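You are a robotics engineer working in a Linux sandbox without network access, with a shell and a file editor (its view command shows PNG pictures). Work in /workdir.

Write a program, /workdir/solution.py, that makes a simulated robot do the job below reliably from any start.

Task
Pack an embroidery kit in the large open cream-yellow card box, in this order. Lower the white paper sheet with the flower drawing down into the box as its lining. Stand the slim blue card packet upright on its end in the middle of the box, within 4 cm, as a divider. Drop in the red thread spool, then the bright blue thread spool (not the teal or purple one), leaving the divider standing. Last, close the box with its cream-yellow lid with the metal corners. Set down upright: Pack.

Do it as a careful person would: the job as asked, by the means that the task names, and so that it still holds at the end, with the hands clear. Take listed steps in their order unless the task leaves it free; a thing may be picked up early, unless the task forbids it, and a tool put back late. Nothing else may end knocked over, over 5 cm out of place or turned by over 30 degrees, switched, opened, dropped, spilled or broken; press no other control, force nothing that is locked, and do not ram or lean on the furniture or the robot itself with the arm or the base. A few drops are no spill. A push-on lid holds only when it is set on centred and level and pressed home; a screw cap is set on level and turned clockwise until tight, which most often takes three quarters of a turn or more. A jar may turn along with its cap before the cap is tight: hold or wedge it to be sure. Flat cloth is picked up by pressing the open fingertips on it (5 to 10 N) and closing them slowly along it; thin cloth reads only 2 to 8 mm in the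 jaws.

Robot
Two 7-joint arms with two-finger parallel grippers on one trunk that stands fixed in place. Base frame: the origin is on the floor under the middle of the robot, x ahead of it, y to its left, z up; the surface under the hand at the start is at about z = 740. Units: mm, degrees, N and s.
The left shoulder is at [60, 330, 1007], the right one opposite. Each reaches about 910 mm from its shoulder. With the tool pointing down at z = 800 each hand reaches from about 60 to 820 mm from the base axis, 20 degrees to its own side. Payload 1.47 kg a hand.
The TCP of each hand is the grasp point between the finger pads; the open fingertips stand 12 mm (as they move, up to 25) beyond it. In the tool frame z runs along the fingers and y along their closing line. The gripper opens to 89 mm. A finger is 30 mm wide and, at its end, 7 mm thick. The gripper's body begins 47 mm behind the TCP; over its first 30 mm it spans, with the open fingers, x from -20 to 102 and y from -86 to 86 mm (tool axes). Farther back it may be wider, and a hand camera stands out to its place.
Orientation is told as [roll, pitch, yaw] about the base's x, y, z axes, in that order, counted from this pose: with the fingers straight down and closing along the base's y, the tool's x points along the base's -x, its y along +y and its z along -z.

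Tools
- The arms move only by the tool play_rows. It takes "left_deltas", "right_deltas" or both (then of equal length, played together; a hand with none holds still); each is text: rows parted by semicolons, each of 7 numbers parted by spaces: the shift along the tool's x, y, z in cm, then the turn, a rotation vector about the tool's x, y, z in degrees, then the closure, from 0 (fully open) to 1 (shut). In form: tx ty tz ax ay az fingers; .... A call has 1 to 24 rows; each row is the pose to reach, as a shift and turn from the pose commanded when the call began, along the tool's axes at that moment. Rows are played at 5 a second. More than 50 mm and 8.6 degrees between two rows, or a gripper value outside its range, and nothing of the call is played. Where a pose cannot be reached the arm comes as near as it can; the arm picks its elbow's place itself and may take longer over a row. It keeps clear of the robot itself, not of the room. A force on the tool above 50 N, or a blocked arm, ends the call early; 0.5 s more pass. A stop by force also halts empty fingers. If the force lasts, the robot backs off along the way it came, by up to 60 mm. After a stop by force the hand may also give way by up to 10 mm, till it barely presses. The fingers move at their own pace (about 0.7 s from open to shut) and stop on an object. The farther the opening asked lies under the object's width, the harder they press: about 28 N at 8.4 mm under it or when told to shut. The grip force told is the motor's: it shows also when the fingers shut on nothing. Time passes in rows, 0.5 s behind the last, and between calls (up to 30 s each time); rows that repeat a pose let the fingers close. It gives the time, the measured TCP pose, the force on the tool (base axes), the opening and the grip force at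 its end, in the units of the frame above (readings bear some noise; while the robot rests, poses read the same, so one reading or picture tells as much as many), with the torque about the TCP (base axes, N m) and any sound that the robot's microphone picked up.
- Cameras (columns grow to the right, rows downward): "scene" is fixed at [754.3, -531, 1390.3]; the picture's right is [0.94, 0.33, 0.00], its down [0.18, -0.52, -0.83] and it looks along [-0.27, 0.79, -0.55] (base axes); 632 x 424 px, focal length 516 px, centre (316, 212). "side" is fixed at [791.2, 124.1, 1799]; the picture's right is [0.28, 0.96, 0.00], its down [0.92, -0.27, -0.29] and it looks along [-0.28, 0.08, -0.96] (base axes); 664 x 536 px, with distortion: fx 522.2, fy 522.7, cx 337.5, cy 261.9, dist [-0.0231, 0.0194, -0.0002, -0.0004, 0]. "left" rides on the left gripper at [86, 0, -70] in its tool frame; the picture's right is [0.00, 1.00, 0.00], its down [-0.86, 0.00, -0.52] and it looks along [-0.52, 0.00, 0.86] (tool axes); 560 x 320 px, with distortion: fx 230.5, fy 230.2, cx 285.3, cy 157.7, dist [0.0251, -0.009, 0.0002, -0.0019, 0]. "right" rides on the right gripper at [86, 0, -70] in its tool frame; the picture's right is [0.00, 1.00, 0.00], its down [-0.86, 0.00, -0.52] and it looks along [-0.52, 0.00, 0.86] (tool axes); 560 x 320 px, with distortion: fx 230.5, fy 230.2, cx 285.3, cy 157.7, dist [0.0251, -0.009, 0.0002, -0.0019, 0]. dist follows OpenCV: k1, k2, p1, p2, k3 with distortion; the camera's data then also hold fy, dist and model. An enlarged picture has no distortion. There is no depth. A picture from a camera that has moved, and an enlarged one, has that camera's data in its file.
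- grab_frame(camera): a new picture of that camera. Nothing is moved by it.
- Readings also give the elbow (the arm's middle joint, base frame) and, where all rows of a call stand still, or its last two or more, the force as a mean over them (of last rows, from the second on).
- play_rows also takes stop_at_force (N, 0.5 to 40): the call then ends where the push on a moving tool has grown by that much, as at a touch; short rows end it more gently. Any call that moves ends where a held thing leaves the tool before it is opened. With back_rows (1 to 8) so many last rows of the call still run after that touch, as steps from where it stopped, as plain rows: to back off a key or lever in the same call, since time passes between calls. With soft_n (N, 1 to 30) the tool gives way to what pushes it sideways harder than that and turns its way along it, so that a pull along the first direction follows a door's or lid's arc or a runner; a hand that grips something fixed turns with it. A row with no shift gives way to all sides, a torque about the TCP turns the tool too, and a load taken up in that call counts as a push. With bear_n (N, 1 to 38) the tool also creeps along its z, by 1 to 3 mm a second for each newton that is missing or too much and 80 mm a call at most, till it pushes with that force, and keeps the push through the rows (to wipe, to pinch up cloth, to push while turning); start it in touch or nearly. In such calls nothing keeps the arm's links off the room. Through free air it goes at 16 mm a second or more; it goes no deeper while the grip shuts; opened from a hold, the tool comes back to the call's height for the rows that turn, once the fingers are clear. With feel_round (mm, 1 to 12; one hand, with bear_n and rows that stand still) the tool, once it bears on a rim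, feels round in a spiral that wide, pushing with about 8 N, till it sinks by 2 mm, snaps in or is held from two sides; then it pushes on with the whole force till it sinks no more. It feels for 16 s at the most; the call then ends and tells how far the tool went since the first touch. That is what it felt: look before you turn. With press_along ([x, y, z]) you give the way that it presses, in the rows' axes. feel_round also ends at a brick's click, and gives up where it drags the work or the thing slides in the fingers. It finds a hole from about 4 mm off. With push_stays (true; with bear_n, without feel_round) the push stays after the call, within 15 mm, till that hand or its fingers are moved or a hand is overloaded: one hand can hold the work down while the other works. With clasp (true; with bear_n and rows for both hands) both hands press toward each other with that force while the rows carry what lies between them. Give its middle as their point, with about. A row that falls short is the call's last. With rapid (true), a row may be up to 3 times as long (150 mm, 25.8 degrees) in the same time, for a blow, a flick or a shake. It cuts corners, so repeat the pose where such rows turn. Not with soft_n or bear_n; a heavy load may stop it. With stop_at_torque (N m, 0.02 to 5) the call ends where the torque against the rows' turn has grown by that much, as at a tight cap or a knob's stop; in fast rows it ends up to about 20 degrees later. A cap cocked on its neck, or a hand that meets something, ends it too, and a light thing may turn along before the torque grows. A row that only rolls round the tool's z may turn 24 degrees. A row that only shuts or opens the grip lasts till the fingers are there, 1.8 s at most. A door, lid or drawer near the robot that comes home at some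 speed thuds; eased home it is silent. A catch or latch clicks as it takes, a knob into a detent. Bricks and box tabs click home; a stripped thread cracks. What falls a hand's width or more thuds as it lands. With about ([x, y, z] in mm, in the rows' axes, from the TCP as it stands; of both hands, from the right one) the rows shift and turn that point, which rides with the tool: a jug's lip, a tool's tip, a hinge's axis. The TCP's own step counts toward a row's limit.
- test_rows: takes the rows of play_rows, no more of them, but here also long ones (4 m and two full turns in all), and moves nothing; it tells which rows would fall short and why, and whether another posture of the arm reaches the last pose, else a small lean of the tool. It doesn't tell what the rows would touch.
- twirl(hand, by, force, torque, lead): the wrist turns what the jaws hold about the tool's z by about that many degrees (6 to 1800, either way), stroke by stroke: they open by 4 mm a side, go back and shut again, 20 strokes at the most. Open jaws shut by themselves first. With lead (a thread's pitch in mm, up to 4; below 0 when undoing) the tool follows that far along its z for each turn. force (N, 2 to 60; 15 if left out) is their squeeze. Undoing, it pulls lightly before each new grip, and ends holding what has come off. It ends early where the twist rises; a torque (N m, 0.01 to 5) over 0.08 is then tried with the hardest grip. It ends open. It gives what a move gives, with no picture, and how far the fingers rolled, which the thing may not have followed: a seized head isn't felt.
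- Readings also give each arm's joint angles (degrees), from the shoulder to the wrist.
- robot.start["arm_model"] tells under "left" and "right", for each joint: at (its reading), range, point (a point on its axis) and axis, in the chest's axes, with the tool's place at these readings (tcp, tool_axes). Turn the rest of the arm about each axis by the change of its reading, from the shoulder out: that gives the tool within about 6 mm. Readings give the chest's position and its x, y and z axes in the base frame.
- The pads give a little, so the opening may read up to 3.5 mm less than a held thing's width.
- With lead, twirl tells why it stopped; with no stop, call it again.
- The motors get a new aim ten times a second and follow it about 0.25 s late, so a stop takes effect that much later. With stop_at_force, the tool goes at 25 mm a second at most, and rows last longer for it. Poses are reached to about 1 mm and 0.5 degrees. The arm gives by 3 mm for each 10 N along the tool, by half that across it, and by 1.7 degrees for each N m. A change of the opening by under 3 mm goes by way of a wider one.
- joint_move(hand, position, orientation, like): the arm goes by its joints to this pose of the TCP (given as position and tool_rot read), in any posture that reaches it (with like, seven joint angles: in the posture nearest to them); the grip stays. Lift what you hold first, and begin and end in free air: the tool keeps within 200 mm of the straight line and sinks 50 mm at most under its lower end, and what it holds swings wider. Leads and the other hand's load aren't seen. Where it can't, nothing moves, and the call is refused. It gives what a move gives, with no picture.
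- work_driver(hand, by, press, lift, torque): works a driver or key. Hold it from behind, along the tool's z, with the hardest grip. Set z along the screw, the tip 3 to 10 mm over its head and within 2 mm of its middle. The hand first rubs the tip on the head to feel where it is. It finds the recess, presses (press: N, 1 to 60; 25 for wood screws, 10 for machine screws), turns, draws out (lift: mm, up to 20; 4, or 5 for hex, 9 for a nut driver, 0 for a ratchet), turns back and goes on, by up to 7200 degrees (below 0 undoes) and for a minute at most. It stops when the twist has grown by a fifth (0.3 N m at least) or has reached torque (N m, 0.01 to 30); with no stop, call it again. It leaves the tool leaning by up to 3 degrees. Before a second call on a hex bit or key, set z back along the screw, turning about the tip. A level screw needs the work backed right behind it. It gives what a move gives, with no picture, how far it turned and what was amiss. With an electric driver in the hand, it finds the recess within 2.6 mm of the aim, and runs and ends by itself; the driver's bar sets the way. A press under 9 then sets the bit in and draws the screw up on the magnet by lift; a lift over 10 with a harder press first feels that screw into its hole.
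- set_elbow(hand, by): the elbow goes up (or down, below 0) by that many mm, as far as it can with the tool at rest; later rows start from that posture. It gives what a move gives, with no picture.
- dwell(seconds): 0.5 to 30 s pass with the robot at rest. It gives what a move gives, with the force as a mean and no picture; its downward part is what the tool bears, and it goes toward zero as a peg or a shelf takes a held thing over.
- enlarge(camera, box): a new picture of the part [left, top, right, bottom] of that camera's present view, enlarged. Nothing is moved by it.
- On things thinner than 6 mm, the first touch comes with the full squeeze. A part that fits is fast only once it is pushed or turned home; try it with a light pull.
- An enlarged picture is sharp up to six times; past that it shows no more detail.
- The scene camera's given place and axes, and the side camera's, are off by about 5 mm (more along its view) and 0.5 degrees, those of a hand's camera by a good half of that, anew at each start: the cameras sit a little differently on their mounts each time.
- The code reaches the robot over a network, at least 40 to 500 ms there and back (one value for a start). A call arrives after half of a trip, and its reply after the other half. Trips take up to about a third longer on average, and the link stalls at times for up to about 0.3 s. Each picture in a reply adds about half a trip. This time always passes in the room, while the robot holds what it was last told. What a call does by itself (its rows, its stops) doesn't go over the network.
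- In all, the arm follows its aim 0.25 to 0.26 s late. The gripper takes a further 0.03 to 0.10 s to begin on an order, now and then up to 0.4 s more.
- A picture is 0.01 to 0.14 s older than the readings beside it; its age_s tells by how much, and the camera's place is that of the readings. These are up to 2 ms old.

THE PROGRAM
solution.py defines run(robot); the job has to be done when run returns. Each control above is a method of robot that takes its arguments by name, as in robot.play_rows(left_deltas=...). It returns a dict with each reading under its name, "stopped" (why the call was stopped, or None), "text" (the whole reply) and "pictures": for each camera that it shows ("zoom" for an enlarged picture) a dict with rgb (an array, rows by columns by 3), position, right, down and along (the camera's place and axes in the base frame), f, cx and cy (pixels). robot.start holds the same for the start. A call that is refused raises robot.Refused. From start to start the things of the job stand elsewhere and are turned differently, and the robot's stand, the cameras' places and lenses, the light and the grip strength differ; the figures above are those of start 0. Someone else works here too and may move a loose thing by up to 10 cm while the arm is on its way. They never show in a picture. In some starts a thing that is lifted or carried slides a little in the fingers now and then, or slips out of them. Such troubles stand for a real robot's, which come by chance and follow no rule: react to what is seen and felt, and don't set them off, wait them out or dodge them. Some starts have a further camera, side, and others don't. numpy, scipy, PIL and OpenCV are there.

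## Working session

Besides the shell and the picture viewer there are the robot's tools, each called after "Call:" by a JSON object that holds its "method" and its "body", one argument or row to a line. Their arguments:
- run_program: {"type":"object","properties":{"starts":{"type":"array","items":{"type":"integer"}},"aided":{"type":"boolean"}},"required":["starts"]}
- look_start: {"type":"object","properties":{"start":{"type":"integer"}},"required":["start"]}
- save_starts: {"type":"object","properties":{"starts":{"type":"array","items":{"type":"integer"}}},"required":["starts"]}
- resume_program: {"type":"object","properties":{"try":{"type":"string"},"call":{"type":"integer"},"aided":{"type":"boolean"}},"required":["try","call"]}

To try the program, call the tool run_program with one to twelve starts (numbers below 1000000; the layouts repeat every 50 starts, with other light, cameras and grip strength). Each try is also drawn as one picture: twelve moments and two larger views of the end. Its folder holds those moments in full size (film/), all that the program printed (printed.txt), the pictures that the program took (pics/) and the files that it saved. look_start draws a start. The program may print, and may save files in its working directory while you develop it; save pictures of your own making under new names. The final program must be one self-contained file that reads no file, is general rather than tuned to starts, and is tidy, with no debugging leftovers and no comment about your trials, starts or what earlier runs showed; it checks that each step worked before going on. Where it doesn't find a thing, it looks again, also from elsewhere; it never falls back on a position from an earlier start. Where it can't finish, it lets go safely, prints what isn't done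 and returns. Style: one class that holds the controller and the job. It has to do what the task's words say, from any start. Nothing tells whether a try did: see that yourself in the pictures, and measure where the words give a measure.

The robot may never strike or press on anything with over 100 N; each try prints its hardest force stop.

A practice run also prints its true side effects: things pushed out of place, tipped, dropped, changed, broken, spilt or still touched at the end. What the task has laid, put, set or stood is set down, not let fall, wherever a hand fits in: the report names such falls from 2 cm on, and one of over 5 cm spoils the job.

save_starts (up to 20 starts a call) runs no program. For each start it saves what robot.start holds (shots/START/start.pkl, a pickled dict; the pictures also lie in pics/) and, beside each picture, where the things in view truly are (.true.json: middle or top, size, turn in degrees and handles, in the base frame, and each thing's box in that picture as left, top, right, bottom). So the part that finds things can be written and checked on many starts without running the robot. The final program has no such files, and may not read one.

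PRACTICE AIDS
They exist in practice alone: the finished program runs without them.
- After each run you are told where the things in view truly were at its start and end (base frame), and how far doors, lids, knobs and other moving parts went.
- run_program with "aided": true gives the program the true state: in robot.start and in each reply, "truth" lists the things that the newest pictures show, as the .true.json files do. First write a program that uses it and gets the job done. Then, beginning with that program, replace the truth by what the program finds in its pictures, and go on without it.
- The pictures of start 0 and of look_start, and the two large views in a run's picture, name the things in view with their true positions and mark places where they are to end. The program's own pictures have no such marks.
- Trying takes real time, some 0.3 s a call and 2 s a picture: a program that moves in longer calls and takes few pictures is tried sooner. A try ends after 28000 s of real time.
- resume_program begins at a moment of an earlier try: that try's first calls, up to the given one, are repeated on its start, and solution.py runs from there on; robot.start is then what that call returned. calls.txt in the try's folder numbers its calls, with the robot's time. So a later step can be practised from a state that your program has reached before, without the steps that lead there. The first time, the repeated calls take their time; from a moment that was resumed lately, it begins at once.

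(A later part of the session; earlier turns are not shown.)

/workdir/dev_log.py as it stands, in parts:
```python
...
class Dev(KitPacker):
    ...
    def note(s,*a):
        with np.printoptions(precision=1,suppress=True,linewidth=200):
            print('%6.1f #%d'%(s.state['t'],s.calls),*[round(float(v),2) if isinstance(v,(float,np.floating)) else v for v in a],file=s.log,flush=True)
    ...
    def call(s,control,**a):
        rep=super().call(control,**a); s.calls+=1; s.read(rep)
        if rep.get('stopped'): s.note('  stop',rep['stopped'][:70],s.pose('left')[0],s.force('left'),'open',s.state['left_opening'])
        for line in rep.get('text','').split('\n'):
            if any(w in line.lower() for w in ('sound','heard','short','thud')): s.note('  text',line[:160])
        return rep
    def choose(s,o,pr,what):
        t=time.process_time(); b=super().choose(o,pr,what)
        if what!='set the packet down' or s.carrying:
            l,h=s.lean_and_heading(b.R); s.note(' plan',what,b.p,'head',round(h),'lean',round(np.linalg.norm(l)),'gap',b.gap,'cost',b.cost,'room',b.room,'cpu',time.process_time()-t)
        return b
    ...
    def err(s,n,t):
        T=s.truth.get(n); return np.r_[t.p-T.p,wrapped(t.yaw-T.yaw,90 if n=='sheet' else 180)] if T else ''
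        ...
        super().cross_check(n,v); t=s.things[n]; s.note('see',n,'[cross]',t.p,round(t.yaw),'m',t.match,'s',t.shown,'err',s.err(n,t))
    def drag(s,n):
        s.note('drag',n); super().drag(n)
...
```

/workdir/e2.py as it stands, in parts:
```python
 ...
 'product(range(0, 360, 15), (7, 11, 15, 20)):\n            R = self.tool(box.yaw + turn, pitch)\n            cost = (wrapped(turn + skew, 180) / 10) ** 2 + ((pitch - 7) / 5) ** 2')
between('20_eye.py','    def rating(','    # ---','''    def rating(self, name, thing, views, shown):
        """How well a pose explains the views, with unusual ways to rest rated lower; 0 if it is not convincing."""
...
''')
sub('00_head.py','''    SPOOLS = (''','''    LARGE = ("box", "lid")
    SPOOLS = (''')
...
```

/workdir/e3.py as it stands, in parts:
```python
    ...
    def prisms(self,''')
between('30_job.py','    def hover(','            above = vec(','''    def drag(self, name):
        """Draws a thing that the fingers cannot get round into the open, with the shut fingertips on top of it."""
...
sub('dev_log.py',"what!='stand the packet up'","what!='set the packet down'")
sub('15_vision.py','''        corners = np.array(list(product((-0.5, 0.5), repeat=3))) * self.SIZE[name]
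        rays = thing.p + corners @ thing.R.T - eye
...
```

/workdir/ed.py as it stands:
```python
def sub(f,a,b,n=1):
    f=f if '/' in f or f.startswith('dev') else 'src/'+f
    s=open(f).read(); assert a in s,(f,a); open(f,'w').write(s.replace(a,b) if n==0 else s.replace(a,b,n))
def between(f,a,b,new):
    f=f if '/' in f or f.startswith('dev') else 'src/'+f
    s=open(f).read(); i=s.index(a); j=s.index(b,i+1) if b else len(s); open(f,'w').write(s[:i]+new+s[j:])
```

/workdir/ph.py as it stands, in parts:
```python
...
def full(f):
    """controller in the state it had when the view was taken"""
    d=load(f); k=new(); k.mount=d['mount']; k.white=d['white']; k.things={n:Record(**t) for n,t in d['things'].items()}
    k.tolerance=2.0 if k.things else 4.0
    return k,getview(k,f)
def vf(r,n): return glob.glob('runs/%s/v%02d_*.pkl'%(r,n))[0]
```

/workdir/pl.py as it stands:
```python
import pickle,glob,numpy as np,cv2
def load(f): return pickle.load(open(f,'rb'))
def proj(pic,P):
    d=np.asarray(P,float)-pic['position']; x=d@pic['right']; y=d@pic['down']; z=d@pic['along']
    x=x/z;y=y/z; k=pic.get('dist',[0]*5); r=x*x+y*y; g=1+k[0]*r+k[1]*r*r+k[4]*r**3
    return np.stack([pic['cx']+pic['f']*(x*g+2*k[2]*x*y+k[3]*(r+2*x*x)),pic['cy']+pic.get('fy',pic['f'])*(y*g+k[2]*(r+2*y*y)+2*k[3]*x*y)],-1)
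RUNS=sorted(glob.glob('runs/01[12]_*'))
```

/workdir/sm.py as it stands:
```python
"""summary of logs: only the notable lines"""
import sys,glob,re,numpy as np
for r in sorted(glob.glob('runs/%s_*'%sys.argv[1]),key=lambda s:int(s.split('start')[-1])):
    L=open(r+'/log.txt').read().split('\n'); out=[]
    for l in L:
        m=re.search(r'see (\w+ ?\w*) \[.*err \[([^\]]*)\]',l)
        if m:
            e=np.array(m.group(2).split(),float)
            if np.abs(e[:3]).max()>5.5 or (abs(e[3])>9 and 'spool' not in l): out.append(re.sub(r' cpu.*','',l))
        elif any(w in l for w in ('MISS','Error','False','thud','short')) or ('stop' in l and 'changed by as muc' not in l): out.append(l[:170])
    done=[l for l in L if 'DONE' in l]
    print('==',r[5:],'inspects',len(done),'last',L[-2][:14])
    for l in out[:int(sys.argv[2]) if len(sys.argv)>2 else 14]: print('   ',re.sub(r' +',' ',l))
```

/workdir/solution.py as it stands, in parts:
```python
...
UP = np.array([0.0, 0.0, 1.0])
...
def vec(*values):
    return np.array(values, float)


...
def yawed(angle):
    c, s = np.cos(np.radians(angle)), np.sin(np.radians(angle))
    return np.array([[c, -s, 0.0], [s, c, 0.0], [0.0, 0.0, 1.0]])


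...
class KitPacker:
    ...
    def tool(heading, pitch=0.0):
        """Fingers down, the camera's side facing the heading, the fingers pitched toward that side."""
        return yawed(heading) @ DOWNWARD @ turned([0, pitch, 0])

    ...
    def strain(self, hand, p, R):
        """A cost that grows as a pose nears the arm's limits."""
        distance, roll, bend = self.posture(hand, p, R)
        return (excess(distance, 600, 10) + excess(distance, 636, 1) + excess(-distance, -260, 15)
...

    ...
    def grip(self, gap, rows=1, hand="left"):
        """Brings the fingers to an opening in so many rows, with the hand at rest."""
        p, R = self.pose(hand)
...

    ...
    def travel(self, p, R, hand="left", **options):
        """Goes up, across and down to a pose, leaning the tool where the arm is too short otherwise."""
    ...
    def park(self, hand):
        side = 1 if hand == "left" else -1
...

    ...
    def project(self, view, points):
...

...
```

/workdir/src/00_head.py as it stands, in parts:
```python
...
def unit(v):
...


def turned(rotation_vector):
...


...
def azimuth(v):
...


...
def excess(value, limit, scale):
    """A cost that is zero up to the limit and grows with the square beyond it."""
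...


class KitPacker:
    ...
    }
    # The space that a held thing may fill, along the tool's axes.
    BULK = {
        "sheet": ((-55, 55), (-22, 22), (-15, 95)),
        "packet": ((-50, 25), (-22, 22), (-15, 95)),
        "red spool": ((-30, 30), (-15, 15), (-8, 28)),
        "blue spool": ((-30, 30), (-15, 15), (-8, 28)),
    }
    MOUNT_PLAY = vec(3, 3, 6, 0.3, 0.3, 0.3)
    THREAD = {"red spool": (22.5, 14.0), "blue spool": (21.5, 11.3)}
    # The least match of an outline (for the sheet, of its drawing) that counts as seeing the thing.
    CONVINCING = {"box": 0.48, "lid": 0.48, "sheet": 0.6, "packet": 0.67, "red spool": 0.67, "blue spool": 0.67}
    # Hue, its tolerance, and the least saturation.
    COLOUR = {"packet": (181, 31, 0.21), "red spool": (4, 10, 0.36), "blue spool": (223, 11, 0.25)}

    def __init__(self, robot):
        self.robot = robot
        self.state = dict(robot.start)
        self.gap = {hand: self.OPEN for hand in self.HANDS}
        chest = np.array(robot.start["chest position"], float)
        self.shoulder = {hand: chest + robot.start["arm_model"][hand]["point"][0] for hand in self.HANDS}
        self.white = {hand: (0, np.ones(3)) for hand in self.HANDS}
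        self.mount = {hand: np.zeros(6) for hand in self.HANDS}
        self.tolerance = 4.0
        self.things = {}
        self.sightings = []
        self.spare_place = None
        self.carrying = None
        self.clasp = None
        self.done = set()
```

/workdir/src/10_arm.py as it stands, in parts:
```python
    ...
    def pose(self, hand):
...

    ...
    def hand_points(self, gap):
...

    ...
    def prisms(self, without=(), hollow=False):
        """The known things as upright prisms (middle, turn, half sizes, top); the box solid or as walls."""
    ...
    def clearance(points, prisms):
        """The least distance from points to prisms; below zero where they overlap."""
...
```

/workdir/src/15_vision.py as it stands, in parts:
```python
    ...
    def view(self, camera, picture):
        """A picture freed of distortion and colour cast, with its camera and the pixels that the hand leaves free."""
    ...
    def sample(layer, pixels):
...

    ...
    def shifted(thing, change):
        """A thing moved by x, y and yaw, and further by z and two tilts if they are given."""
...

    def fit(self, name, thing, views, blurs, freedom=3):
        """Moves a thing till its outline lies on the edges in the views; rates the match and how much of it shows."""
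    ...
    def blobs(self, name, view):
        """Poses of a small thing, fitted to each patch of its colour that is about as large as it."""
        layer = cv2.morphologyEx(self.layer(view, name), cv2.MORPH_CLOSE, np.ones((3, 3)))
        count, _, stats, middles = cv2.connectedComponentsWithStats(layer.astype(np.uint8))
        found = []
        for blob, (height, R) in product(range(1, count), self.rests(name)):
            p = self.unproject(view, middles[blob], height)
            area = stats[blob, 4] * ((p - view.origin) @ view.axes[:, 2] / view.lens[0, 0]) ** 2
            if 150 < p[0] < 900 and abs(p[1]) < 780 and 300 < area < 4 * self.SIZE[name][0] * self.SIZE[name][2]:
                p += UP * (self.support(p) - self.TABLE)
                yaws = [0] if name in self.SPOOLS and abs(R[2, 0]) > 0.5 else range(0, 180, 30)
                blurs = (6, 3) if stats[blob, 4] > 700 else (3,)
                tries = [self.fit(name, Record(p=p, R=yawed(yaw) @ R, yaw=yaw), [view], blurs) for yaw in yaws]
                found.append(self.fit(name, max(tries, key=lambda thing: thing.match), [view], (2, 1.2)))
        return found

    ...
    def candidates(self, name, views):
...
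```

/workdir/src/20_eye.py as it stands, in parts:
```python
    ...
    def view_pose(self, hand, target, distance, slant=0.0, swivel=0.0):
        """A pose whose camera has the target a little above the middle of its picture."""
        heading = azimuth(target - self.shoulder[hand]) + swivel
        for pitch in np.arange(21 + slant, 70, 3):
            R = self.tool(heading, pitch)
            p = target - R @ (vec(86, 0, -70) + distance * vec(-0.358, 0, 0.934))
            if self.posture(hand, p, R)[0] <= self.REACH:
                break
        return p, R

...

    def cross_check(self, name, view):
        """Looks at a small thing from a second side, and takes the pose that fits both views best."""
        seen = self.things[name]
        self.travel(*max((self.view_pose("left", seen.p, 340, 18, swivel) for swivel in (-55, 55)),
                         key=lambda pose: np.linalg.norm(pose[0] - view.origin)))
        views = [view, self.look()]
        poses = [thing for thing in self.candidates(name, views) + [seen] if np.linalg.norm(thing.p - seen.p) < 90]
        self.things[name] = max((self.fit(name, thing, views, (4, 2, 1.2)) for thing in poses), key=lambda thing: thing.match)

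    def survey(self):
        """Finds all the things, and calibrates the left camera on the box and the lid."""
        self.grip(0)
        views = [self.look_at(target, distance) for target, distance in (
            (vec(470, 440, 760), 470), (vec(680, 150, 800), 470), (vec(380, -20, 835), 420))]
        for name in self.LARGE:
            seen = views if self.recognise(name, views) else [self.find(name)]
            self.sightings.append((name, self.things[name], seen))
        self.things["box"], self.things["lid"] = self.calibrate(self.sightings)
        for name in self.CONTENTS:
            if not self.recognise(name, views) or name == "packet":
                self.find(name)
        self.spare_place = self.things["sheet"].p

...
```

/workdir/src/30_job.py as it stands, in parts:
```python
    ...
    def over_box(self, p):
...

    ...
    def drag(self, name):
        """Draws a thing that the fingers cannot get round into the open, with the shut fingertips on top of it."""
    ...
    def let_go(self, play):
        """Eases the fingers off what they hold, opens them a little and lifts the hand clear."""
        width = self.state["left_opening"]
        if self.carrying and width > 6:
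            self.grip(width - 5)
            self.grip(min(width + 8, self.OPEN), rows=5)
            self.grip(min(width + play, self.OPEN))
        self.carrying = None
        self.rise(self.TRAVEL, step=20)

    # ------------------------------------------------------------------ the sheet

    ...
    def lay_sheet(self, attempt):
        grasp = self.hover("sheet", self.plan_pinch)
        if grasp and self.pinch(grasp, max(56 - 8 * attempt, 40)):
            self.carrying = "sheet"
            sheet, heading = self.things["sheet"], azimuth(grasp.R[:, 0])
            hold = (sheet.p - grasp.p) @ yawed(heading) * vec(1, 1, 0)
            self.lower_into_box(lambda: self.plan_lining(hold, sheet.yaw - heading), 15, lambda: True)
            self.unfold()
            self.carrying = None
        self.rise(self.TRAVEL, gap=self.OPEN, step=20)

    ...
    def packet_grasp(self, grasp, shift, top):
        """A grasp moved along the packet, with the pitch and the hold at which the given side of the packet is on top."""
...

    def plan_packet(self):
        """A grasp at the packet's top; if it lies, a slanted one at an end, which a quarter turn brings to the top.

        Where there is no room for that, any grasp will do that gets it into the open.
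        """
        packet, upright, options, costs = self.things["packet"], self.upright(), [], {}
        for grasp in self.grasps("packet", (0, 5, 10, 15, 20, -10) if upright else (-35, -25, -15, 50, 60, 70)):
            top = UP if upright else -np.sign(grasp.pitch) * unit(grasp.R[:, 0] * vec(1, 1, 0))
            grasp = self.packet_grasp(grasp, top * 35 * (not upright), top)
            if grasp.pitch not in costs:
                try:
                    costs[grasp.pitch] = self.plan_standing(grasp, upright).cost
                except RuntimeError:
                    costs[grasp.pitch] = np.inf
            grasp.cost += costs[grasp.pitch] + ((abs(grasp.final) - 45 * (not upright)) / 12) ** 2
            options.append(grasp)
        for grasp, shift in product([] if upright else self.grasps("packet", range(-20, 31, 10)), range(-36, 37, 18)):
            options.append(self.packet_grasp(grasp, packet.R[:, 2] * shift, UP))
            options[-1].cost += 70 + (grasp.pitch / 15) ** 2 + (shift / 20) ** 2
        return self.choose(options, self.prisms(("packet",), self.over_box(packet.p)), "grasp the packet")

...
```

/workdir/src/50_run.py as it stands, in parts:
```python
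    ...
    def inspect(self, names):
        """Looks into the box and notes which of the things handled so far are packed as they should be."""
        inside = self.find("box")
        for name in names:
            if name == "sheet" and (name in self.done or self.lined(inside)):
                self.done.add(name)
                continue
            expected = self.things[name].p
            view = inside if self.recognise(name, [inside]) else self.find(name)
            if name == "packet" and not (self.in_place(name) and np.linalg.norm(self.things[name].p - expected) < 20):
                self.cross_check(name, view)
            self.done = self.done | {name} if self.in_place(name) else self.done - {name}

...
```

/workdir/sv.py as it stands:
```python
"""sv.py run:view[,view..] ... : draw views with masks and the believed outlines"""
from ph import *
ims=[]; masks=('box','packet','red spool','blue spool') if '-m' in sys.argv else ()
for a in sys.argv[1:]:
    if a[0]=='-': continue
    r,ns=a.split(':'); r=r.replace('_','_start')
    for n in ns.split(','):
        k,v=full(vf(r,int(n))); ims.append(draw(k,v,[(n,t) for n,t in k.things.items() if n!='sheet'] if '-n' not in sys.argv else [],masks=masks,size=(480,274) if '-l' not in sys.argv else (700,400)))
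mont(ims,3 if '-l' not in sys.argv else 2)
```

```bash
cd /workdir; python sm.py 036 10; for s in 24 30; do echo == $s; grep "TRUE sheet" runs/036_start$s/log.txt | tail -n +7 | cut -c1-90 | head -14; done; echo; grep -A60 DROPPED runs/036_start34/log.txt | grep -v "see box\|File\|~~" | cut -c1-150 | tail -32
```

```text
== 036_start24 inspects 6 last  374.3 #157 DO
     62.4 #23 stop stopped in row 11 (left hand): the held thing left the tool; the comma [428.2 248.9 839.4] [ 0. 0.4 -1. ] open 33.5
     63.4 #24 stop stopped in row 1 (left hand): the held thing left the tool; the comman [428.5 248.9 840.6] [0.1 0.3 0.6] open 34.3
     93.4 #38 lined False
     175.7 #72 text heard: thud
     184.3 #78 see packet [14] [697.2 149.1 799. ] 14 m 0.72 s 1.0 err [-5.8 13.1 42. 89.7]
     198.6 #83 MISS packet [16]
     205.2 #87 MISS packet [17]
     211.6 #91 MISS packet [18]
== 036_start26 inspects 5 last  279.9 #124 DO
     111.6 #47 text heard: thud
     121.4 #53 see packet [10] [746.8 171. 766. ] 101 m 0.9 s 1.0 err [ 0.8 -2. 0. 72. ]
     126.5 #56 see packet [cross] [746.3 170.6 766. ] 101 m 0.84 s 1.0 err [ 0.3 -2.4 0. 72.2]
     133.4 #60 see packet [12] [744.5 170.7 766. ] 101 m 0.88 s 1.0 err [-1.5 -2.3 0. 72. ]
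     175.6 #76 see packet [13] [476.8 247.8 762. ] 39 m 0.79 s 0.84 err [-1.2 -1.2 0. 88.6]
     180.5 #79 see packet [cross] [477.9 246.7 762. ] 40 m 0.69 s 1.0 err [ -0.1 -2.3 0. -89.6]
     190.0 #83 see packet [15] [474.6 246.9 762. ] 40 m 0.9 s 0.92 err [ -3.4 -2.1 0. -89.9]
     231.0 #99 MISS packet [16]
== 036_start30 inspects 6 last  596.9 #253 DO
     22.6 #10 see box [1, 2, 3] [686.3 113.5 802. ] 0 m 0.59 s 0.88 err [-3.7 -6.5 0. -0.1]
     73.9 #27 stop stopped in row 23 (left hand): the held thing left the tool; the comma [684.9 118.2 991. ] [-0.2 -0.2 -0.3] open 33.8
     74.9 #28 stop stopped in row 1 (left hand): the held thing left the tool; the comman [684.9 118.3 990.9] [0.5 0.1 0.5] open 33.8
     101.4 #44 MISS packet [9]
     126.5 #58 text heard: thud
     173.5 #78 MISS packet [13]
     210.1 #93 MISS packet [15]
     246.7 #108 MISS packet [17]
     284.1 #123 MISS packet [19]
     320.3 #137 MISS packet [21]
== 036_start34 inspects 7 last 
     109.7 #47 text heard: thud
     117.3 #53 see packet [10] [643. 172.7 799. ] 30 m 0.76 s 1.0 err [-20. -8.3 33. 77. ]
     123.0 #55 see packet [cross] [662.3 184.6 766. ] 30 m 0.72 s 1.0 err [-0.7 3.6 0. 76.6]
     134.1 #58 see packet [12] [661. 183.5 766. ] 29 m 0.86 s 1.0 err [-2. 2.5 0. 76.1]
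     152.7 #64 stop stopped in row 13 (left hand): the held thing left the tool; the comma [395.4 295.8 990.2] [-0.6 0.5 0. ] open 0.0
     152.7 #64 text heard: thud
     168.7 #70 MISS packet [13]
     172.1 #72 MISS packet [14]
     176.9 #76 MISS packet [15]
     184.3 #80 MISS packet [16]
== 036_start37 inspects 4 last  208.0 #89 DON
     104.9 #45 text heard: thud
     148.8 #62 text heard: thud
== 036_start38 inspects 6 last  326.2 #155 DO
     110.0 #49 text heard: thud
     132.7 #62 MISS packet [12]
     208.2 #97 stop stopped in row 7 (left hand): the held thing left the tool; the comman [439.6 214.6 878.5] [ 0.4 -1.9 1.3] open 0.2
     214.3 #100 MISS packet [17]
     217.7 #103 MISS packet [18]
     222.9 #107 MISS packet [19]
== 24
 122.4 #49    TRUE sheet [393. 264. 951.] 53.13 tilt 45.0
 128.2 #51    TRUE sheet [696.2 168.  954. ] 13.47 tilt 48.0
 130.1 #53    TRUE sheet [695.8 169.5 917. ] 12.82 tilt 49.0
 135.7 #54    TRUE sheet [696.  170.5 797. ] 12.89 tilt 49.0
 137.4 #55    TRUE sheet [696.2 167.8 780. ] 13.14 tilt 49.0
 138.7 #56    TRUE sheet [681.  169.8 749. ] 17.98 tilt 42.0
 175.7 #72    TRUE sheet [666.2 177.5 745. ] 34.87 tilt 41.0
 235.9 #100    TRUE sheet [666.  178.2 744. ] 36.61 tilt 47.0
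 238.9 #101    TRUE sheet [668.8 164.5 745. ] 39.36 tilt 47.0
 240.1 #102    TRUE sheet [668.8 163.8 744. ] 40.01 tilt 51.0
 243.1 #103    TRUE sheet [667.8 167.8 747. ] 39.69 tilt 37.0
 361.0 #150    TRUE sheet [666.8 166.2 747. ] 37.55 tilt 42.0
 363.8 #151    TRUE sheet [673.8 157.8 749. ] 48.73 tilt 43.0
 367.5 #153    TRUE sheet [671.  166.5 744. ] 39.38 tilt 57.0
== 30
 588.3 #247    TRUE sheet [705.8  49.2 744. ] 83.25 tilt 44.0

 216.4 #97  plan set the packet down [381.2 282.7 781.7] head 94 lean 10 gap 0 cost 0.0 room 55.5 cpu 0.01
 217.8 #98    TRUE packet [378. 302. 980.] -77.0 tilt 94
 218.8 #99    TRUE packet [381. 304. 945.] -88.0 tilt 94
 223.5 #100    TRUE packet [381. 300. 762.] 4.0 tilt 90
 223.5 #100   stop stopped in row 21 (left hand): the held thing left the tool; the comma [382.1 282.4 860.1] [ 0.1  0.9 -0.2] open 0.0
 223.5 #100   text heard: thud
 229.3 #103 MISS packet [20]
 234.7 #106 MISS packet [21]
 239.8 #110 see packet [22] [377.8 303.4 762. ] 95 m 0.81 s 1.0 err [ -3.2   3.4   0.  -89.4] cpu 0.67
 246.3 #114 see packet [cross] [377.9 302.2 762. ] 95 m 0.47 s 1.0 err [ -3.1   2.2   0.  -89.4]
 246.3 #114 DONE ['sheet'] [  1 -52 -43 155   7  68 -91]
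 246.3 #114  plan grasp the packet [374.6 342.8 771.6] head 95 lean 35 gap 56.0 cost 2.57 room 97.85 cpu 0.0
 256.6 #118 see packet [24] [377.1 300.7 762. ] 94 m 0.83 s 1.0 err [ -3.9   0.7   0.  -89.6] cpu 0.62
 265.4 #121    TRUE packet [378. 299. 762.] 4.0 tilt 90
 269.2 #123    TRUE packet [377. 300. 980.] 30.0 tilt 90
 269.2 #123  plan set the packet down [375.6 293.8 847.7] head 64 lean 55 gap 0 cost 1.88 room 23.19 cpu 0.07
 272.5 #124    TRUE packet [380. 302. 948.] 64.0 tilt 1
 273.5 #125    TRUE packet [379. 301. 911.] 64.0 tilt 0
 278.5 #126    TRUE packet [380. 303. 804.] 64.0 tilt 0
 280.6 #127    TRUE packet [380. 303. 795.] 64.0 tilt 0
 280.6 #127   stop stopped in row 8 (left hand): the force on the tool changed by as much [376.3 294.3 838.4] [0.3 0.  1.1] open 19.5
 290.5 #133 MISS packet [25]
 297.2 #136 see packet [26] [380.1 305.5 795. ] 64 m 0.89 s 1.0 err [0.1 2.5 0.  0.4] cpu 0.47
 300.2 #138 see packet [cross] [380.1 305.2 795. ] 64 m 0.65 s 1.0 err [0.1 2.2 0.  0.4]
 300.2 #138 DONE ['sheet'] [  1 -52 -40 151   8  72 -89]
 300.2 #138  plan grasp the packet [380.1 305.2 833. ] head 64 lean 0 gap 56.0 cost 0.08 room 89.98 cpu 0.0
 307.3 #141 see packet [28] [377.5 304.3 795. ] 64 m 0.81 s 1.0 err [-2.5  1.3  0.   0.4] cpu 0.81
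 319.7 #146    TRUE packet [378. 304. 952.] 64.0 tilt 1
 319.7 #146  plan set the packet down [667.1 188.4 849. ] head 4 lean 0 gap 0 cost 0.0 room 48.04 cpu 0.0
 321.8 #147    TRUE packet [435. 282. 795.] 52.0 tilt 0
 321.8 #147   stop stopped in row 8 (left hand): the held thing left the tool; the comman [524.1 244.7 988.1] [ 0.4 -1.3 -1.9] open 0.0
 321.8 #147   text heard: thud
```

```bash
cd /workdir; f(){ grep -v "see box\|File\|~~\|changed by as" | cut -c1-135 | sed 's/  */ /g; s/ cpu.*//'; }; echo == 34; awk '$1>321' runs/036_start34/log.txt | f | tail -14; echo == 26; grep "TRUE packet" runs/036_start26/log.txt | tail -1;  echo == 30; awk '$1>60 && $1<260' runs/036_start30/log.txt | f | head -60
```

```text
== 34
Traceback (most recent call last):
RuntimeError: the hand has no room to get at the packet
== 26
 270.6 #118    TRUE packet [741. 168. 799.] -180.0 tilt 180
== 30
 60.8 #23 TRUE sheet [433.5 199. 740. ] 0.55 tilt 32.0
 63.7 #24 TRUE sheet [436.8 214.8 774. ] 5.35 tilt 71.0
 66.0 #25 TRUE sheet [436. 216.5 925. ] 5.04 tilt 72.0
 66.0 #26 pinch 56 True
 66.0 #26 plan lower the sheet into the box [682.6 117.5 767.9] head 0 lean 7 gap None cost 0.87 room 20.5
 73.9 #27 TRUE sheet [697.8 51.8 747. ] 67.6 tilt 89.0
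 73.9 #27 stop stopped in row 23 (left hand): the held thing left the tool; the comma [684.9 118.2 991. ] [-0.2 -0.2 -0.3] open 33.8
 73.9 #27 plan lower the sheet into the box [682.6 117.5 767.9] head 0 lean 7 gap None cost 0.87 room 20.5
 74.9 #28 TRUE sheet [705.8 47.2 751. ] 84.15 tilt 26.0
 74.9 #28 stop stopped in row 1 (left hand): the held thing left the tool; the comman [684.9 118.3 990.9] [0.5 0.1 0.5] open 33.8
 74.9 #28 plan lower the sheet into the box [682.6 117.5 767.9] head 0 lean 7 gap None cost 0.87 room 20.5
 97.0 #40 lined True
 97.0 #40 DONE ['sheet'] [ 50 13 -36 86 10 63 -6]
 97.0 #40 plan grasp the packet [546.7 192.3 833. ] head -1 lean 0 gap 80.0 cost 12.48 room 13.92
 101.4 #44 MISS packet [9]
 106.0 #48 see packet [10] [547. 192.3 795. ] 89 m 0.86 s 1.0 err [ 2. -2.7 0. 0.2]
 120.6 #54 TRUE packet [545. 192. 795.] 89.0 tilt 0
 124.1 #56 TRUE packet [544. 194. 951.] 89.0 tilt 0
 125.2 #57 TRUE packet [584. 220. 951.] 94.0 tilt 8
 126.5 #58 TRUE packet [668. 233. 789.] 97.0 tilt 46
 126.5 #58 text heard: thud
 128.2 #59 TRUE packet [692. 236. 754.] 97.0 tilt 90
 128.2 #59 DROPPED
 134.8 #64 see packet [11] [695.9 235.5 754. ] 96 m 0.77 s 1.0 err [ 3.9 -0.5 0. -0.7]
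 141.1 #67 see packet [cross] [695.4 235.2 754. ] 97 m 0.55 s 1.0 err [ 3.4 -0.8 0. -0.1]
 141.1 #67 DONE ['sheet'] [ 21 20 -41 104 57 68 -107]
 141.1 #67 drag packet
 141.1 #67 plan get at the packet [693.8 221.7 791.2] head -90 lean 10 gap 0 cost 2.27 room 12.62
 166.5 #74 TRUE packet [693. 230. 754.] 97.0 tilt 90
 173.5 #78 MISS packet [13]
 179.4 #82 see packet [14] [697.3 230. 754. ] 97 m 0.8 s 1.0 err [ 4.3 -0. 0. 0.2]
 179.4 #82 drag packet
 179.4 #82 plan get at the packet [695.6 216.5 791.2] head -90 lean 10 gap 0 cost 1.0 room 17.84
 203.0 #89 TRUE packet [691. 224. 754.] 97.0 tilt 90
 210.1 #93 MISS packet [15]
 216.1 #97 see packet [16] [695.9 223.6 754. ] 97 m 0.83 s 1.0 err [ 4.9 -0.4 0. 0.2]
 216.1 #97 drag packet
 216.1 #97 plan get at the packet [694.2 210.1 791.2] head -90 lean 10 gap 0 cost 1.0 room 22.28
 239.8 #104 TRUE packet [691. 219. 754.] 97.0 tilt 90
 246.7 #108 MISS packet [17]
 252.8 #112 see packet [18] [695.3 218.9 754. ] 97 m 0.85 s 1.0 err [ 4.3 -0.1 0. -0.1]
 252.8 #112 drag packet
 252.8 #112 plan get at the packet [692.5 205.6 791.2] head -105 lean 10 gap 0 cost 1.0 room 16.25
```

```bash
cd /workdir; f(){ grep -v "see box\|File\|~~\|changed by as" | cut -c1-135 | sed 's/  */ /g; s/ cpu.*//'; }; grep -A22 "^ 321.8 #147    TRUE" runs/036_start34/log.txt | f | tail -n +3;  grep -B12 Traceback runs/036_start34/log.txt | f; python sv.py -n 036_26:10,11,13,14,15,17; ls runs/036_start26 | tr '\n' ' '
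```

```text
 321.8 #147 text heard: thud
 323.8 #149 MISS packet [29]
 329.1 #152 MISS packet [30]
 334.1 #156 MISS packet [31]
 340.4 #160 MISS packet [32]
 345.3 #164 see packet [33] [435.5 284.6 795. ] 233 m 0.89 s 1.0 err [0.5 2.6 0. 0.7]
 349.6 #167 see packet [cross] [434.9 285. 795. ] 229 m 0.72 s 1.0 err [-0.1 3. 0. -3.1]
 349.6 #167 DONE ['sheet'] [-22 -65 57 146 15 65 63]
 349.6 #167 plan grasp the packet [434.9 285. 833. ] head -131 lean 0 gap 56.0 cost 0.0 room 46.88
 358.8 #171 see packet [35] [435.7 278.7 795. ] 51 m 0.74 s 1.0 err [ 0.7 -3.3 0. -1. ]
 368.2 #174 TRUE packet [437. 280. 795.] 51.0 tilt 0
 371.4 #176 TRUE packet [436. 280. 952.] 51.0 tilt 0
 371.4 #176 plan set the packet down [667.2 188.5 849. ] head 4 lean 0 gap 0 cost 0.0 room 48.04
 374.5 #177 TRUE packet [525. 246. 795.] 101.0 tilt 0
 374.5 #177 stop stopped in row 13 (left hand): the held thing left the tool; the comma [574.3 223.3 989. ] [ 0.2 -0.6 -0.8] open 0.1
 374.5 #177 text heard: thud
 376.4 #179 see packet [36] [855.1 189.3 750. ] 0 m 0.67 s 0.81 err [330.1 -56.7 -45. 78.9]
 382.4 #182 see packet [cross] [852.9 188.5 750. ] -1 m 0.53 s 1.0 err [327.9 -57.5 -45. 78.4]
 382.4 #182 DONE ['sheet'] [-15 49 10 57 36 66 -87]
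 358.8 #171 see packet [35] [435.7 278.7 795. ] 51 m 0.74 s 1.0 err [ 0.7 -3.3 0. -1. ]
 368.2 #174 TRUE packet [437. 280. 795.] 51.0 tilt 0
 371.4 #176 TRUE packet [436. 280. 952.] 51.0 tilt 0
 371.4 #176 plan set the packet down [667.2 188.5 849. ] head 4 lean 0 gap 0 cost 0.0 room 48.04
 374.5 #177 TRUE packet [525. 246. 795.] 101.0 tilt 0
 374.5 #177 stop stopped in row 13 (left hand): the held thing left the tool; the comma [574.3 223.3 989. ] [ 0.2 -0.6 -0.8] open 0.1
 374.5 #177 text heard: thud
 376.4 #179 see packet [36] [855.1 189.3 750. ] 0 m 0.67 s 0.81 err [330.1 -56.7 -45. 78.9]
 382.4 #182 see packet [cross] [852.9 188.5 750. ] -1 m 0.53 s 1.0 err [327.9 -57.5 -45. 78.4]
 382.4 #182 DONE ['sheet'] [-15 49 10 57 36 66 -87]
 382.4 #182 drag packet
 382.4 #182 Traceback (most recent call last):
--
 return self.choose(options, self.prisms(("packet",), self.over_box(packet.p)), "grasp the packet")
 t=time.process_time(); b=super().choose(o,pr,what)
 raise RuntimeError("the hand has no room to " + what)
RuntimeError: the hand has no room to grasp the packet

During handling of the above exception, another exception occurred:

Traceback (most recent call last):
calls.txt film film.png log.txt pics printed.txt solution.py v01_x_left.pkl v02_x_left.pkl v03_x_left.pkl v04_x_left.pkl v05_x_left.pkl v06_x_left.pkl v07_x_left.pkl v08_x_left.pkl v09_x_left.pkl v10_x_left.pkl v11_x_left.pkl v12_x_left.pkl v13_x_left.pkl v14_x_left.pkl v15_x_left.pkl v16_x_left.pkl v17_x_left.pkl v18_x_left.pkl v19_x_left.pkl v20_x_left.pkl v21_x_left.pkl 
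```

View /workdir/m.png

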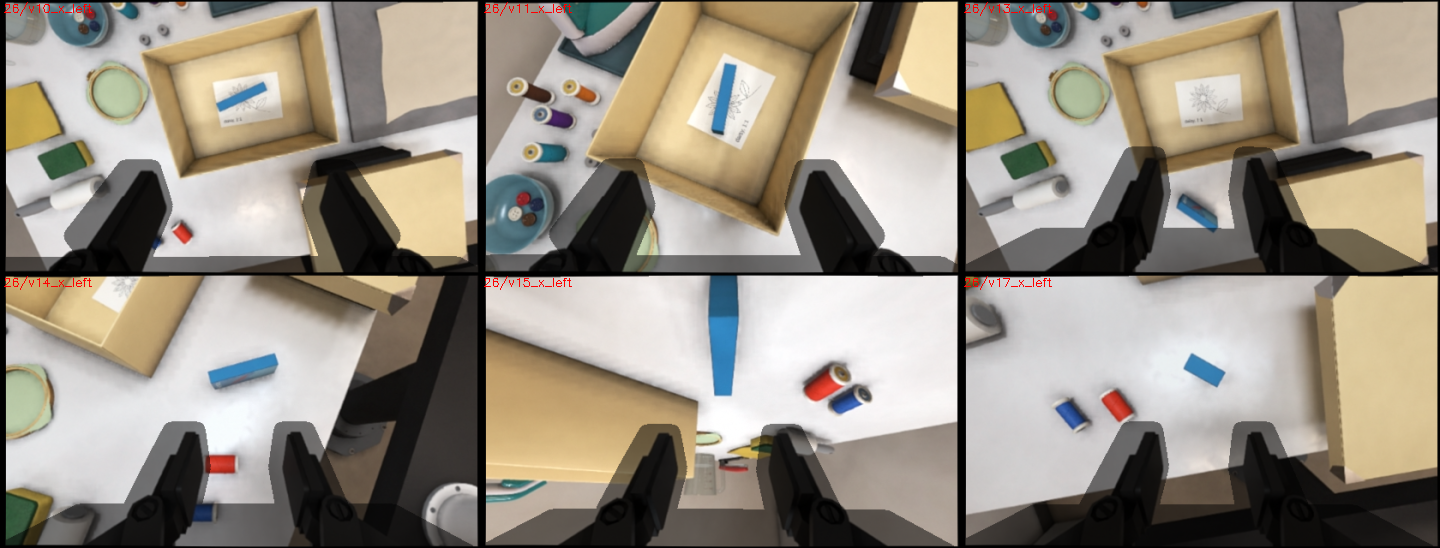

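```bash
cd /workdir; cat > x9.py <<'E'

def run(robot):
    d=Dev(robot); d.things=dict(d.truth); d.tolerance=2; T=d.truth['packet']; d.grip(0)
    d.park('right'); ims=[]
    for side in (0,180):
        n=yawed(T.yaw+side)[:,1]; best=None
        for tilt,spin in product((35,45),range(0,360,10)):
            look=-(n*np.sin(np.radians(tilt))+UP*np.cos(np.radians(tilt)))
            for pitch in range(-30,70,2):
                R=d.tool(spin,pitch); dirn=R@vec(-0.358,0,0.934)
                if dirn@look>0.99:
                    p=T.p-R@(vec(86,0,-70)+300*vec(-0.358,0,0.934)); c=d.strain('left',p,R)+100*(1-dirn@look)+max(0,900-p[2])
                    if best is None or c<best[0]: best=(c,p,R)
        print(side,best[0]); 
        if best[0]>50: continue
        d.travel(best[1],best[2]); v=d.look(); u=d.project(v,T.p)
        z=d.call('enlarge',camera='left',box=[int(u[0]-56),int(u[1]-42),int(u[0]+56),int(u[1]+42)])['pictures']['zoom']
        cv2.imwrite('label%d.png'%side,np.asarray(z['rgb'])[:,:,::-1]); print(z['rgb'].shape,z['f'])
E
cat src/*.py dev_log.py x9.py > solution.py
```

```text
(no output)
```

Call:
{"method": "run_program", "body": {
  "starts": [24,26],
  "aided": true
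}}

```text
start 24: the program ran to its end; ended at 26 s after 11 calls; force stops 0; side effects: none; picture: runs/037_start24/film.png
truly, at the start (base frame, mm): pattern sheet middle [430.0, 250.0, 740.0]; cream storage box middle [690.0, 170.0, 802.0], turned 0.0 degrees; bead pack middle [519.0, 483.0, 795.0], turned -117.0 degrees; cream storage box top [690.0, 170.0, 744.0], turned 0.0 degrees; thread spool middle [400.0, 400.0, 755.0], turned -105.0 degrees; thread spool middle [400.0, 480.0, 755.0], turned -105.0 degrees; cream storage box lid middle [380.0, -50.0, 835.0], turned 0.0 degrees; archive box lid middle [380.0, -50.0, 806.0], turned 0.0 degrees; archive box middle [380.0, -50.0, 778.0], turned 0.0 degrees
truly, at the end (base frame, mm): pattern sheet middle [430.0, 250.0, 740.0]; cream storage box middle [690.0, 170.0, 802.0], turned 0.0 degrees; bead pack middle [519.0, 483.0, 795.0], turned -117.0 degrees; cream storage box top [690.0, 170.0, 744.0], turned 0.0 degrees; thread spool middle [400.0, 400.0, 755.0], turned -105.0 degrees; thread spool middle [400.0, 480.0, 755.0], turned -105.0 degrees; cream storage box lid middle [380.0, -50.0, 835.0], turned 0.0 degrees; lint roller middle [560.0, 660.0, 766.0], turned -85.0 degrees; sponge middle [650.0, 610.0, 756.0]; embroidery hoop middle [773.0, 453.0, 744.0], turned 40.0 degrees; folded fabric middle [770.0, 690.0, 748.0], turned -87.0 degrees
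0 0.01908241248058662
(318, 560, 3) 874.4
180 0.01908241248058662
(318, 560, 3) 875.2

start 26: the program ran to its end; ended at 18 s after 9 calls; force stops 0; side effects: none; picture: runs/037_start26/film.png
truly, at the start (base frame, mm): pattern sheet middle [480.0, 250.0, 740.0]; cream storage box middle [740.0, 170.0, 802.0], turned 0.0 degrees; bead pack middle [415.0, 545.0, 795.0], turned 114.0 degrees; cream storage box top [740.0, 170.0, 744.0], turned 0.0 degrees; thread spool middle [450.0, 400.0, 755.0], turned -105.0 degrees; thread spool middle [450.0, 480.0, 755.0], turned -105.0 degrees; cream storage box lid middle [430.0, -50.0, 835.0], turned 0.0 degrees; archive box lid middle [430.0, -50.0, 806.0], turned 0.0 degrees; archive box middle [430.0, -50.0, 778.0], turned 0.0 degrees; lint roller middle [610.0, 660.0, 766.0], turned -85.0 degrees; sponge middle [700.0, 610.0, 756.0]
truly, at the end (base frame, mm): pattern sheet middle [480.0, 250.0, 740.0]; cream storage box middle [740.0, 170.0, 802.0], turned 0.0 degrees; bead pack middle [415.0, 545.0, 795.0], turned 114.0 degrees; cream storage box top [740.0, 170.0, 744.0], turned 0.0 degrees; thread spool middle [450.0, 400.0, 755.0], turned -105.0 degrees; thread spool middle [450.0, 480.0, 755.0], turned -105.0 degrees; cream storage box lid middle [430.0, -50.0, 835.0], turned 0.0 degrees; lint roller middle [610.0, 660.0, 766.0], turned -85.0 degrees; sponge middle [700.0, 610.0, 756.0]; folded fabric middle [820.0, 690.0, 748.0], turned -87.0 degrees; embroidery hoop middle [823.0, 453.0, 744.0], turned 40.0 degrees
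0 2.2619647567386885
(318, 560, 3) 874.4
180 0.0541201637236699
(318, 560, 3) 874.4
```

```bash
cd /workdir; python -c "
import cv2,numpy as np
I=[[cv2.imread('runs/037_start%d/label%d.png'%(s,a)) for a in (0,180)] for s in (24,26)]
cv2.imwrite('m.png',np.vstack([np.hstack(r) for r in I]))"
```

```text
(no output)
```

View /workdir/m.png

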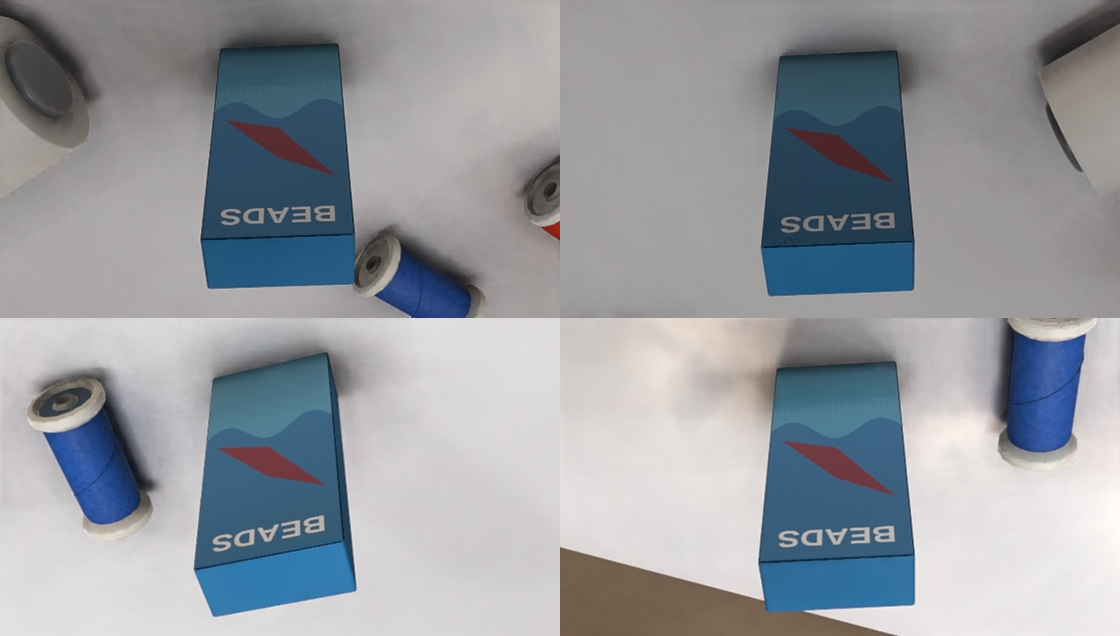

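```bash
cd /workdir; cat > q12.py <<'E'
from ph import *
P,N,PT,NT,keep=pickle.load(open('q9.pkl','rb')); out=[]; prof=[]
X,Z=np.meshgrid(np.linspace(-12,12,7),np.linspace(-52,52,27))
for f,inbox,c in keep:
    k,v=full(f); T=v.truth['packet']
    n=T.R[:,1]; vis=unit(v.origin-T.p)@n
    if abs(vis)<0.15: continue
    pts=T.p+np.stack([X,0*X+10*np.sign(vis),Z],-1)@T.R.T; u=k.project(v,pts)
    rays=np.linspace(pts[3,3],v.origin,40)
    if k.clearance(rays,k.prisms(('packet',),inbox))<2: continue
    red=k.sample(v.rgb[...,0]-v.rgb[...,1],u).mean(1); z=Z[:,0]
    e=lambda a,b:red[(z>=a)&(z<=b)].mean()-red[(z<=-a)&(z>=-b)].mean()
    out.append((abs(vis),np.linalg.norm(v.origin-T.p),inbox,e(2,40),e(6,24),e(2,28)))
    if abs(vis)>0.4: prof.append(red)
A=np.array(out); print(len(A)); print(Z[:,0]); print(np.median(prof,0))
for lo,hi in ((.15,.25),(.25,.35),(.35,.5),(.5,1)):
    m=(A[:,0]>=lo)&(A[:,0]<hi); print(lo,m.sum(),*[np.percentile(A[m,i],[0,10,50]) for i in (3,4,5)])
E
python q12.py
```

```text
71
[-52. -48. -44. -40. -36. -32. -28. -24. -20. -16. -12.  -8.  -4.   0.   4.   8.  12.  16.  20.  24.  28.  32.  36.  40.  44.  48.  52.]
[ -4.5 -16.  -24.3 -29.5 -33.  -35.4 -37.  -37.7 -39.  -39.9 -39.6 -37.8 -30.8 -12.9   3.6   9.1   8.9   4.   -4.6 -16.2 -26.1 -34.1 -35.2 -33.4 -23.1 -19.4 -33.2]
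0.15 16 [-2.8  4.1 10.8] [-1.   8.9 15.3] [-1.   7.8 13.3]
0.25 11 [-0.9 11.7 17.5] [ 0.2 19.1 24.9] [-0.2 16.4 21.5]
0.35 22 [ 9.2 12.2 18.2] [19.2 20.6 27.2] [15.6 17.9 22.9]
0.5 22 [12.8 13.9 22.6] [32.1 33.1 39.4] [26.2 27.4 34.1]
```

```bash
cd /workdir; python - <<'E'
from ed import *
between('20_eye.py','    def cross_check(','    def survey(self):','''    def redness(self, view):
        """By how much the packet's printed face is redder above its middle than below, times how squarely it shows."""
        packet = self.things["packet"]
        facing = unit(view.origin - packet.p) @ packet.R[:, 1]
        points = np.array(list(product(range(-12, 13, 4), [10 * np.sign(facing)], range(-22, 23, 4))))
        pixels = self.project(view, packet.p + points @ packet.R.T)
        redness = self.sample(view.rgb[..., 0] - view.rgb[..., 1], pixels) * np.sign(points[:, 2])
        return 2 * redness.mean() * abs(facing) * self.sample(view.free, pixels).min()

    def study_packet(self, first):
        """Looks at the packet from a second side, takes the pose that fits both views, and tells top from foot."""
        seen, points, options = self.things["packet"], self.hand_points(self.OPEN), []
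        prisms = self.prisms(("packet",), self.over_box(seen.p))
        for slant, swivel in product((18, 27, 36), range(-120, 121, 20)):
            p, R = self.view_pose("left", seen.p, 340, slant, swivel)
            eye = p + R @ self.CAMERA
            cost = (excess(-abs(unit(eye - seen.p) @ seen.R[:, 1]), -0.55, 0.08) + excess(-np.linalg.norm(eye - first.origin), -120, 30)
                    + 60 * (self.clearance(np.linspace(seen.p, eye, 30), prisms) < 10) + (slant / 30) ** 2)
            options.append(Record(p=p, R=R, gap=None, points=points, cost=cost))
        sight = self.choose(options, prisms, "look at the packet")
        self.travel(sight.p, sight.R)
        views = [first, self.look()]
        poses = [thing for thing in self.candidates("packet", views) + [seen] if np.linalg.norm(thing.p - seen.p) < 90]
        packet = self.things["packet"] = max((self.fit("packet", thing, views, (4, 2, 1.2)) for thing in poses),
                                             key=lambda thing: thing.match)
        redness = sum(map(self.redness, views))
        self.packet_top = packet.R[:, 2] * np.sign(redness) * (abs(redness) > 6)

''')
sub('15_vision.py','if 150 < p[0] < 900 and abs(p[1]) < 780 and','if (self.over_box(p) or 150 < p[0] < 810 and abs(p[1]) < 780) and')
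sub('20_eye.py','p = target - R @ (vec(86, 0, -70) + distance','p = target - R @ (self.CAMERA + distance')
sub('00_head.py','''    MOUNT_PLAY =''','''    CAMERA = vec(86, 0, -70)
    MOUNT_PLAY =''')
sub('00_head.py','''        self.spare_place = None
''','''        self.spare_place = None
        self.packet_top = UP
''')
sub('50_run.py','self.cross_check(name, view)','self.study_packet(view)')
sub('30_job.py','''            grasp = self.packet_grasp(grasp, top * 35 * (not upright), top)
''','''            if not upright and top @ self.packet_top < 0.5:
                continue
            grasp = self.packet_grasp(grasp, top * 35 * (not upright), top)
''')
sub('30_job.py','''"""A grasp at the packet's top; if it lies, a slanted one at an end, which a quarter turn brings to the top.''','''"""A grasp at the packet's top; if it lies, a slanted one, from which a quarter turn stands it up.''')
sub('30_job.py','''            self.grip(min(width + play, self.OPEN))
''','''            self.grip(min(width + play, self.OPEN))
        elif self.carrying:
            lost = self.things[self.carrying]
            self.things[self.carrying] = self.shifted(lost, (self.pose("left")[0] - lost.p)[:2])
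''')
sub('30_job.py','max(56 - 8 * attempt, 40)','56 if attempt < 4 else 48')
between('dev_log.py','    def cross_check(','    def drag(s,n):','''    def study_packet(s,v):
        super().study_packet(v); n='packet'; t=s.things[n]; s.note('see',n,'[cross]',t.p,round(t.yaw),'m',t.match,'s',t.shown,'err',s.err(n,t),'top',s.packet_top)
    def redness(s,v):
        r=super().redness(v); s.note('  redness',v.n,r); return r
''')
E
cat q7.py
```

```text
from ph import *
from multiprocessing import Pool
def one(r):
    rng=np.random.default_rng(0); im=np.full((520,640,3),255,np.uint8)
    k,v=full(vf(r,8)); k.things={n:v.truth[n] for n in v.truth}; k.spare_place=np.r_[k.things['lid'].p[:2]+[50,300],740]; box=k.things['box']; n=[0,0,0,0]
    px=lambda q:(int(420-(q[1]-box.p[1])),int(170-(q[0]-box.p[0])))
    for i in range(330):
        p=box.p+vec(rng.uniform(-330,130),rng.uniform(-150,330),0); yaw=rng.uniform(0,180); inside=k.over_box(p); p[2]=k.support(p)+10
        t=Record(p=p,R=yawed(yaw)@turned([90,0,0]),yaw=yaw); C=p+np.array(list(product((-22,0,22),[0],(-55,-27,0,27,55))))@t.R.T
        if k.clearance(C,k.prisms(('packet',),inside))<0: continue
        if not inside and k.clearance(C,k.prisms(('packet',)))>55: continue
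        k.things['packet']=t
        try: g=k.plan_packet(); c=(0,160,0) if g.final!=g.pitch else (255,120,0); n[2*inside]+=1
        except RuntimeError:
            n[2*inside+1]+=1; k.travel=lambda *a,**b:1/0
            try: k.drag('packet')
            except ZeroDivisionError: c=(0,200,220)
            except RuntimeError: c=(0,0,255)
        cv2.line(im,px(p-50*t.R[:,2]),px(p+50*t.R[:,2]),c,1,cv2.LINE_AA)
    for nm in ('box','lid','red spool','blue spool'):
        b=k.things[nm]; C=b.p+(np.array([[1,1,0],[1,-1,0],[-1,-1,0],[-1,1,0]])*k.SIZE[nm]/2)@b.R.T; cv2.polylines(im,[np.array([px(q) for q in C])],True,(0,0,0),2)
    cv2.putText(im,'%s outside ok/no %d/%d inside %d/%d'%(r,*n),(4,14),0,0.5,(0,0,0),1); return im
if __name__=='__main__': mont(Pool(2).map(one,('030_start26','030_start18')),2)
```

```bash
cd /workdir; cat > q13.py <<'E'
from ph import *
for r in ('030_start26','030_start18','036_start34','036_start30'):
    k,v=full(vf(r,8)); k.things={n:v.truth[n] for n in v.truth}; k.spare_place=np.r_[k.things['lid'].p[:2]+[50,300],740]
    for nm,rest,h in (('flat',(90,0,0),10),('edge',(0,90,0),22)):
        s=''
        for a in range(0,360,10):
            R0=turned(rest); yaw=a-azimuth(R0[:,2]); t=Record(p=k.spare_place+UP*h,R=yawed(yaw)@R0,yaw=yaw); k.things['packet']=t; k.packet_top=t.R[:,2]
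            try: g=k.plan_packet(); s+=('n' if g.pitch<0 else 'p') if g.final!=g.pitch else 'R'
            except RuntimeError: s+='X'
        print(r,nm,s)
E
python q13.py
```

```text
030_start26 flat RRRRnnnnpnnnnnnnnnnnnnnnRRRRRRRnnRRR
030_start26 edge RRRRnnnnpnnnnnnnnnnnnnnnRRRRRRRnnRRR
030_start18 flat nnnnnnnnnnnnnnnnnnnnnnnnRRRRRRRRRRRR
030_start18 edge nnnnnnnnnnnnnnnnnnnnnnnnRRRRRRRRRRRR
036_start34 flat RRnnnnnnnnnppnnnnnnnnnnnRRRRRRRnnnRR
036_start34 edge RRnnnnnnnnnppnnnnnnnnnnnRRRRRRRnnnRR
036_start30 flat RRRRnnnnnnnnnnnnnnnnnnnnRRRRRRRnnRRR
036_start30 edge RRRRnnnnnnnnnnnnnnnnnnnnRRRRRRRnnRRR
```

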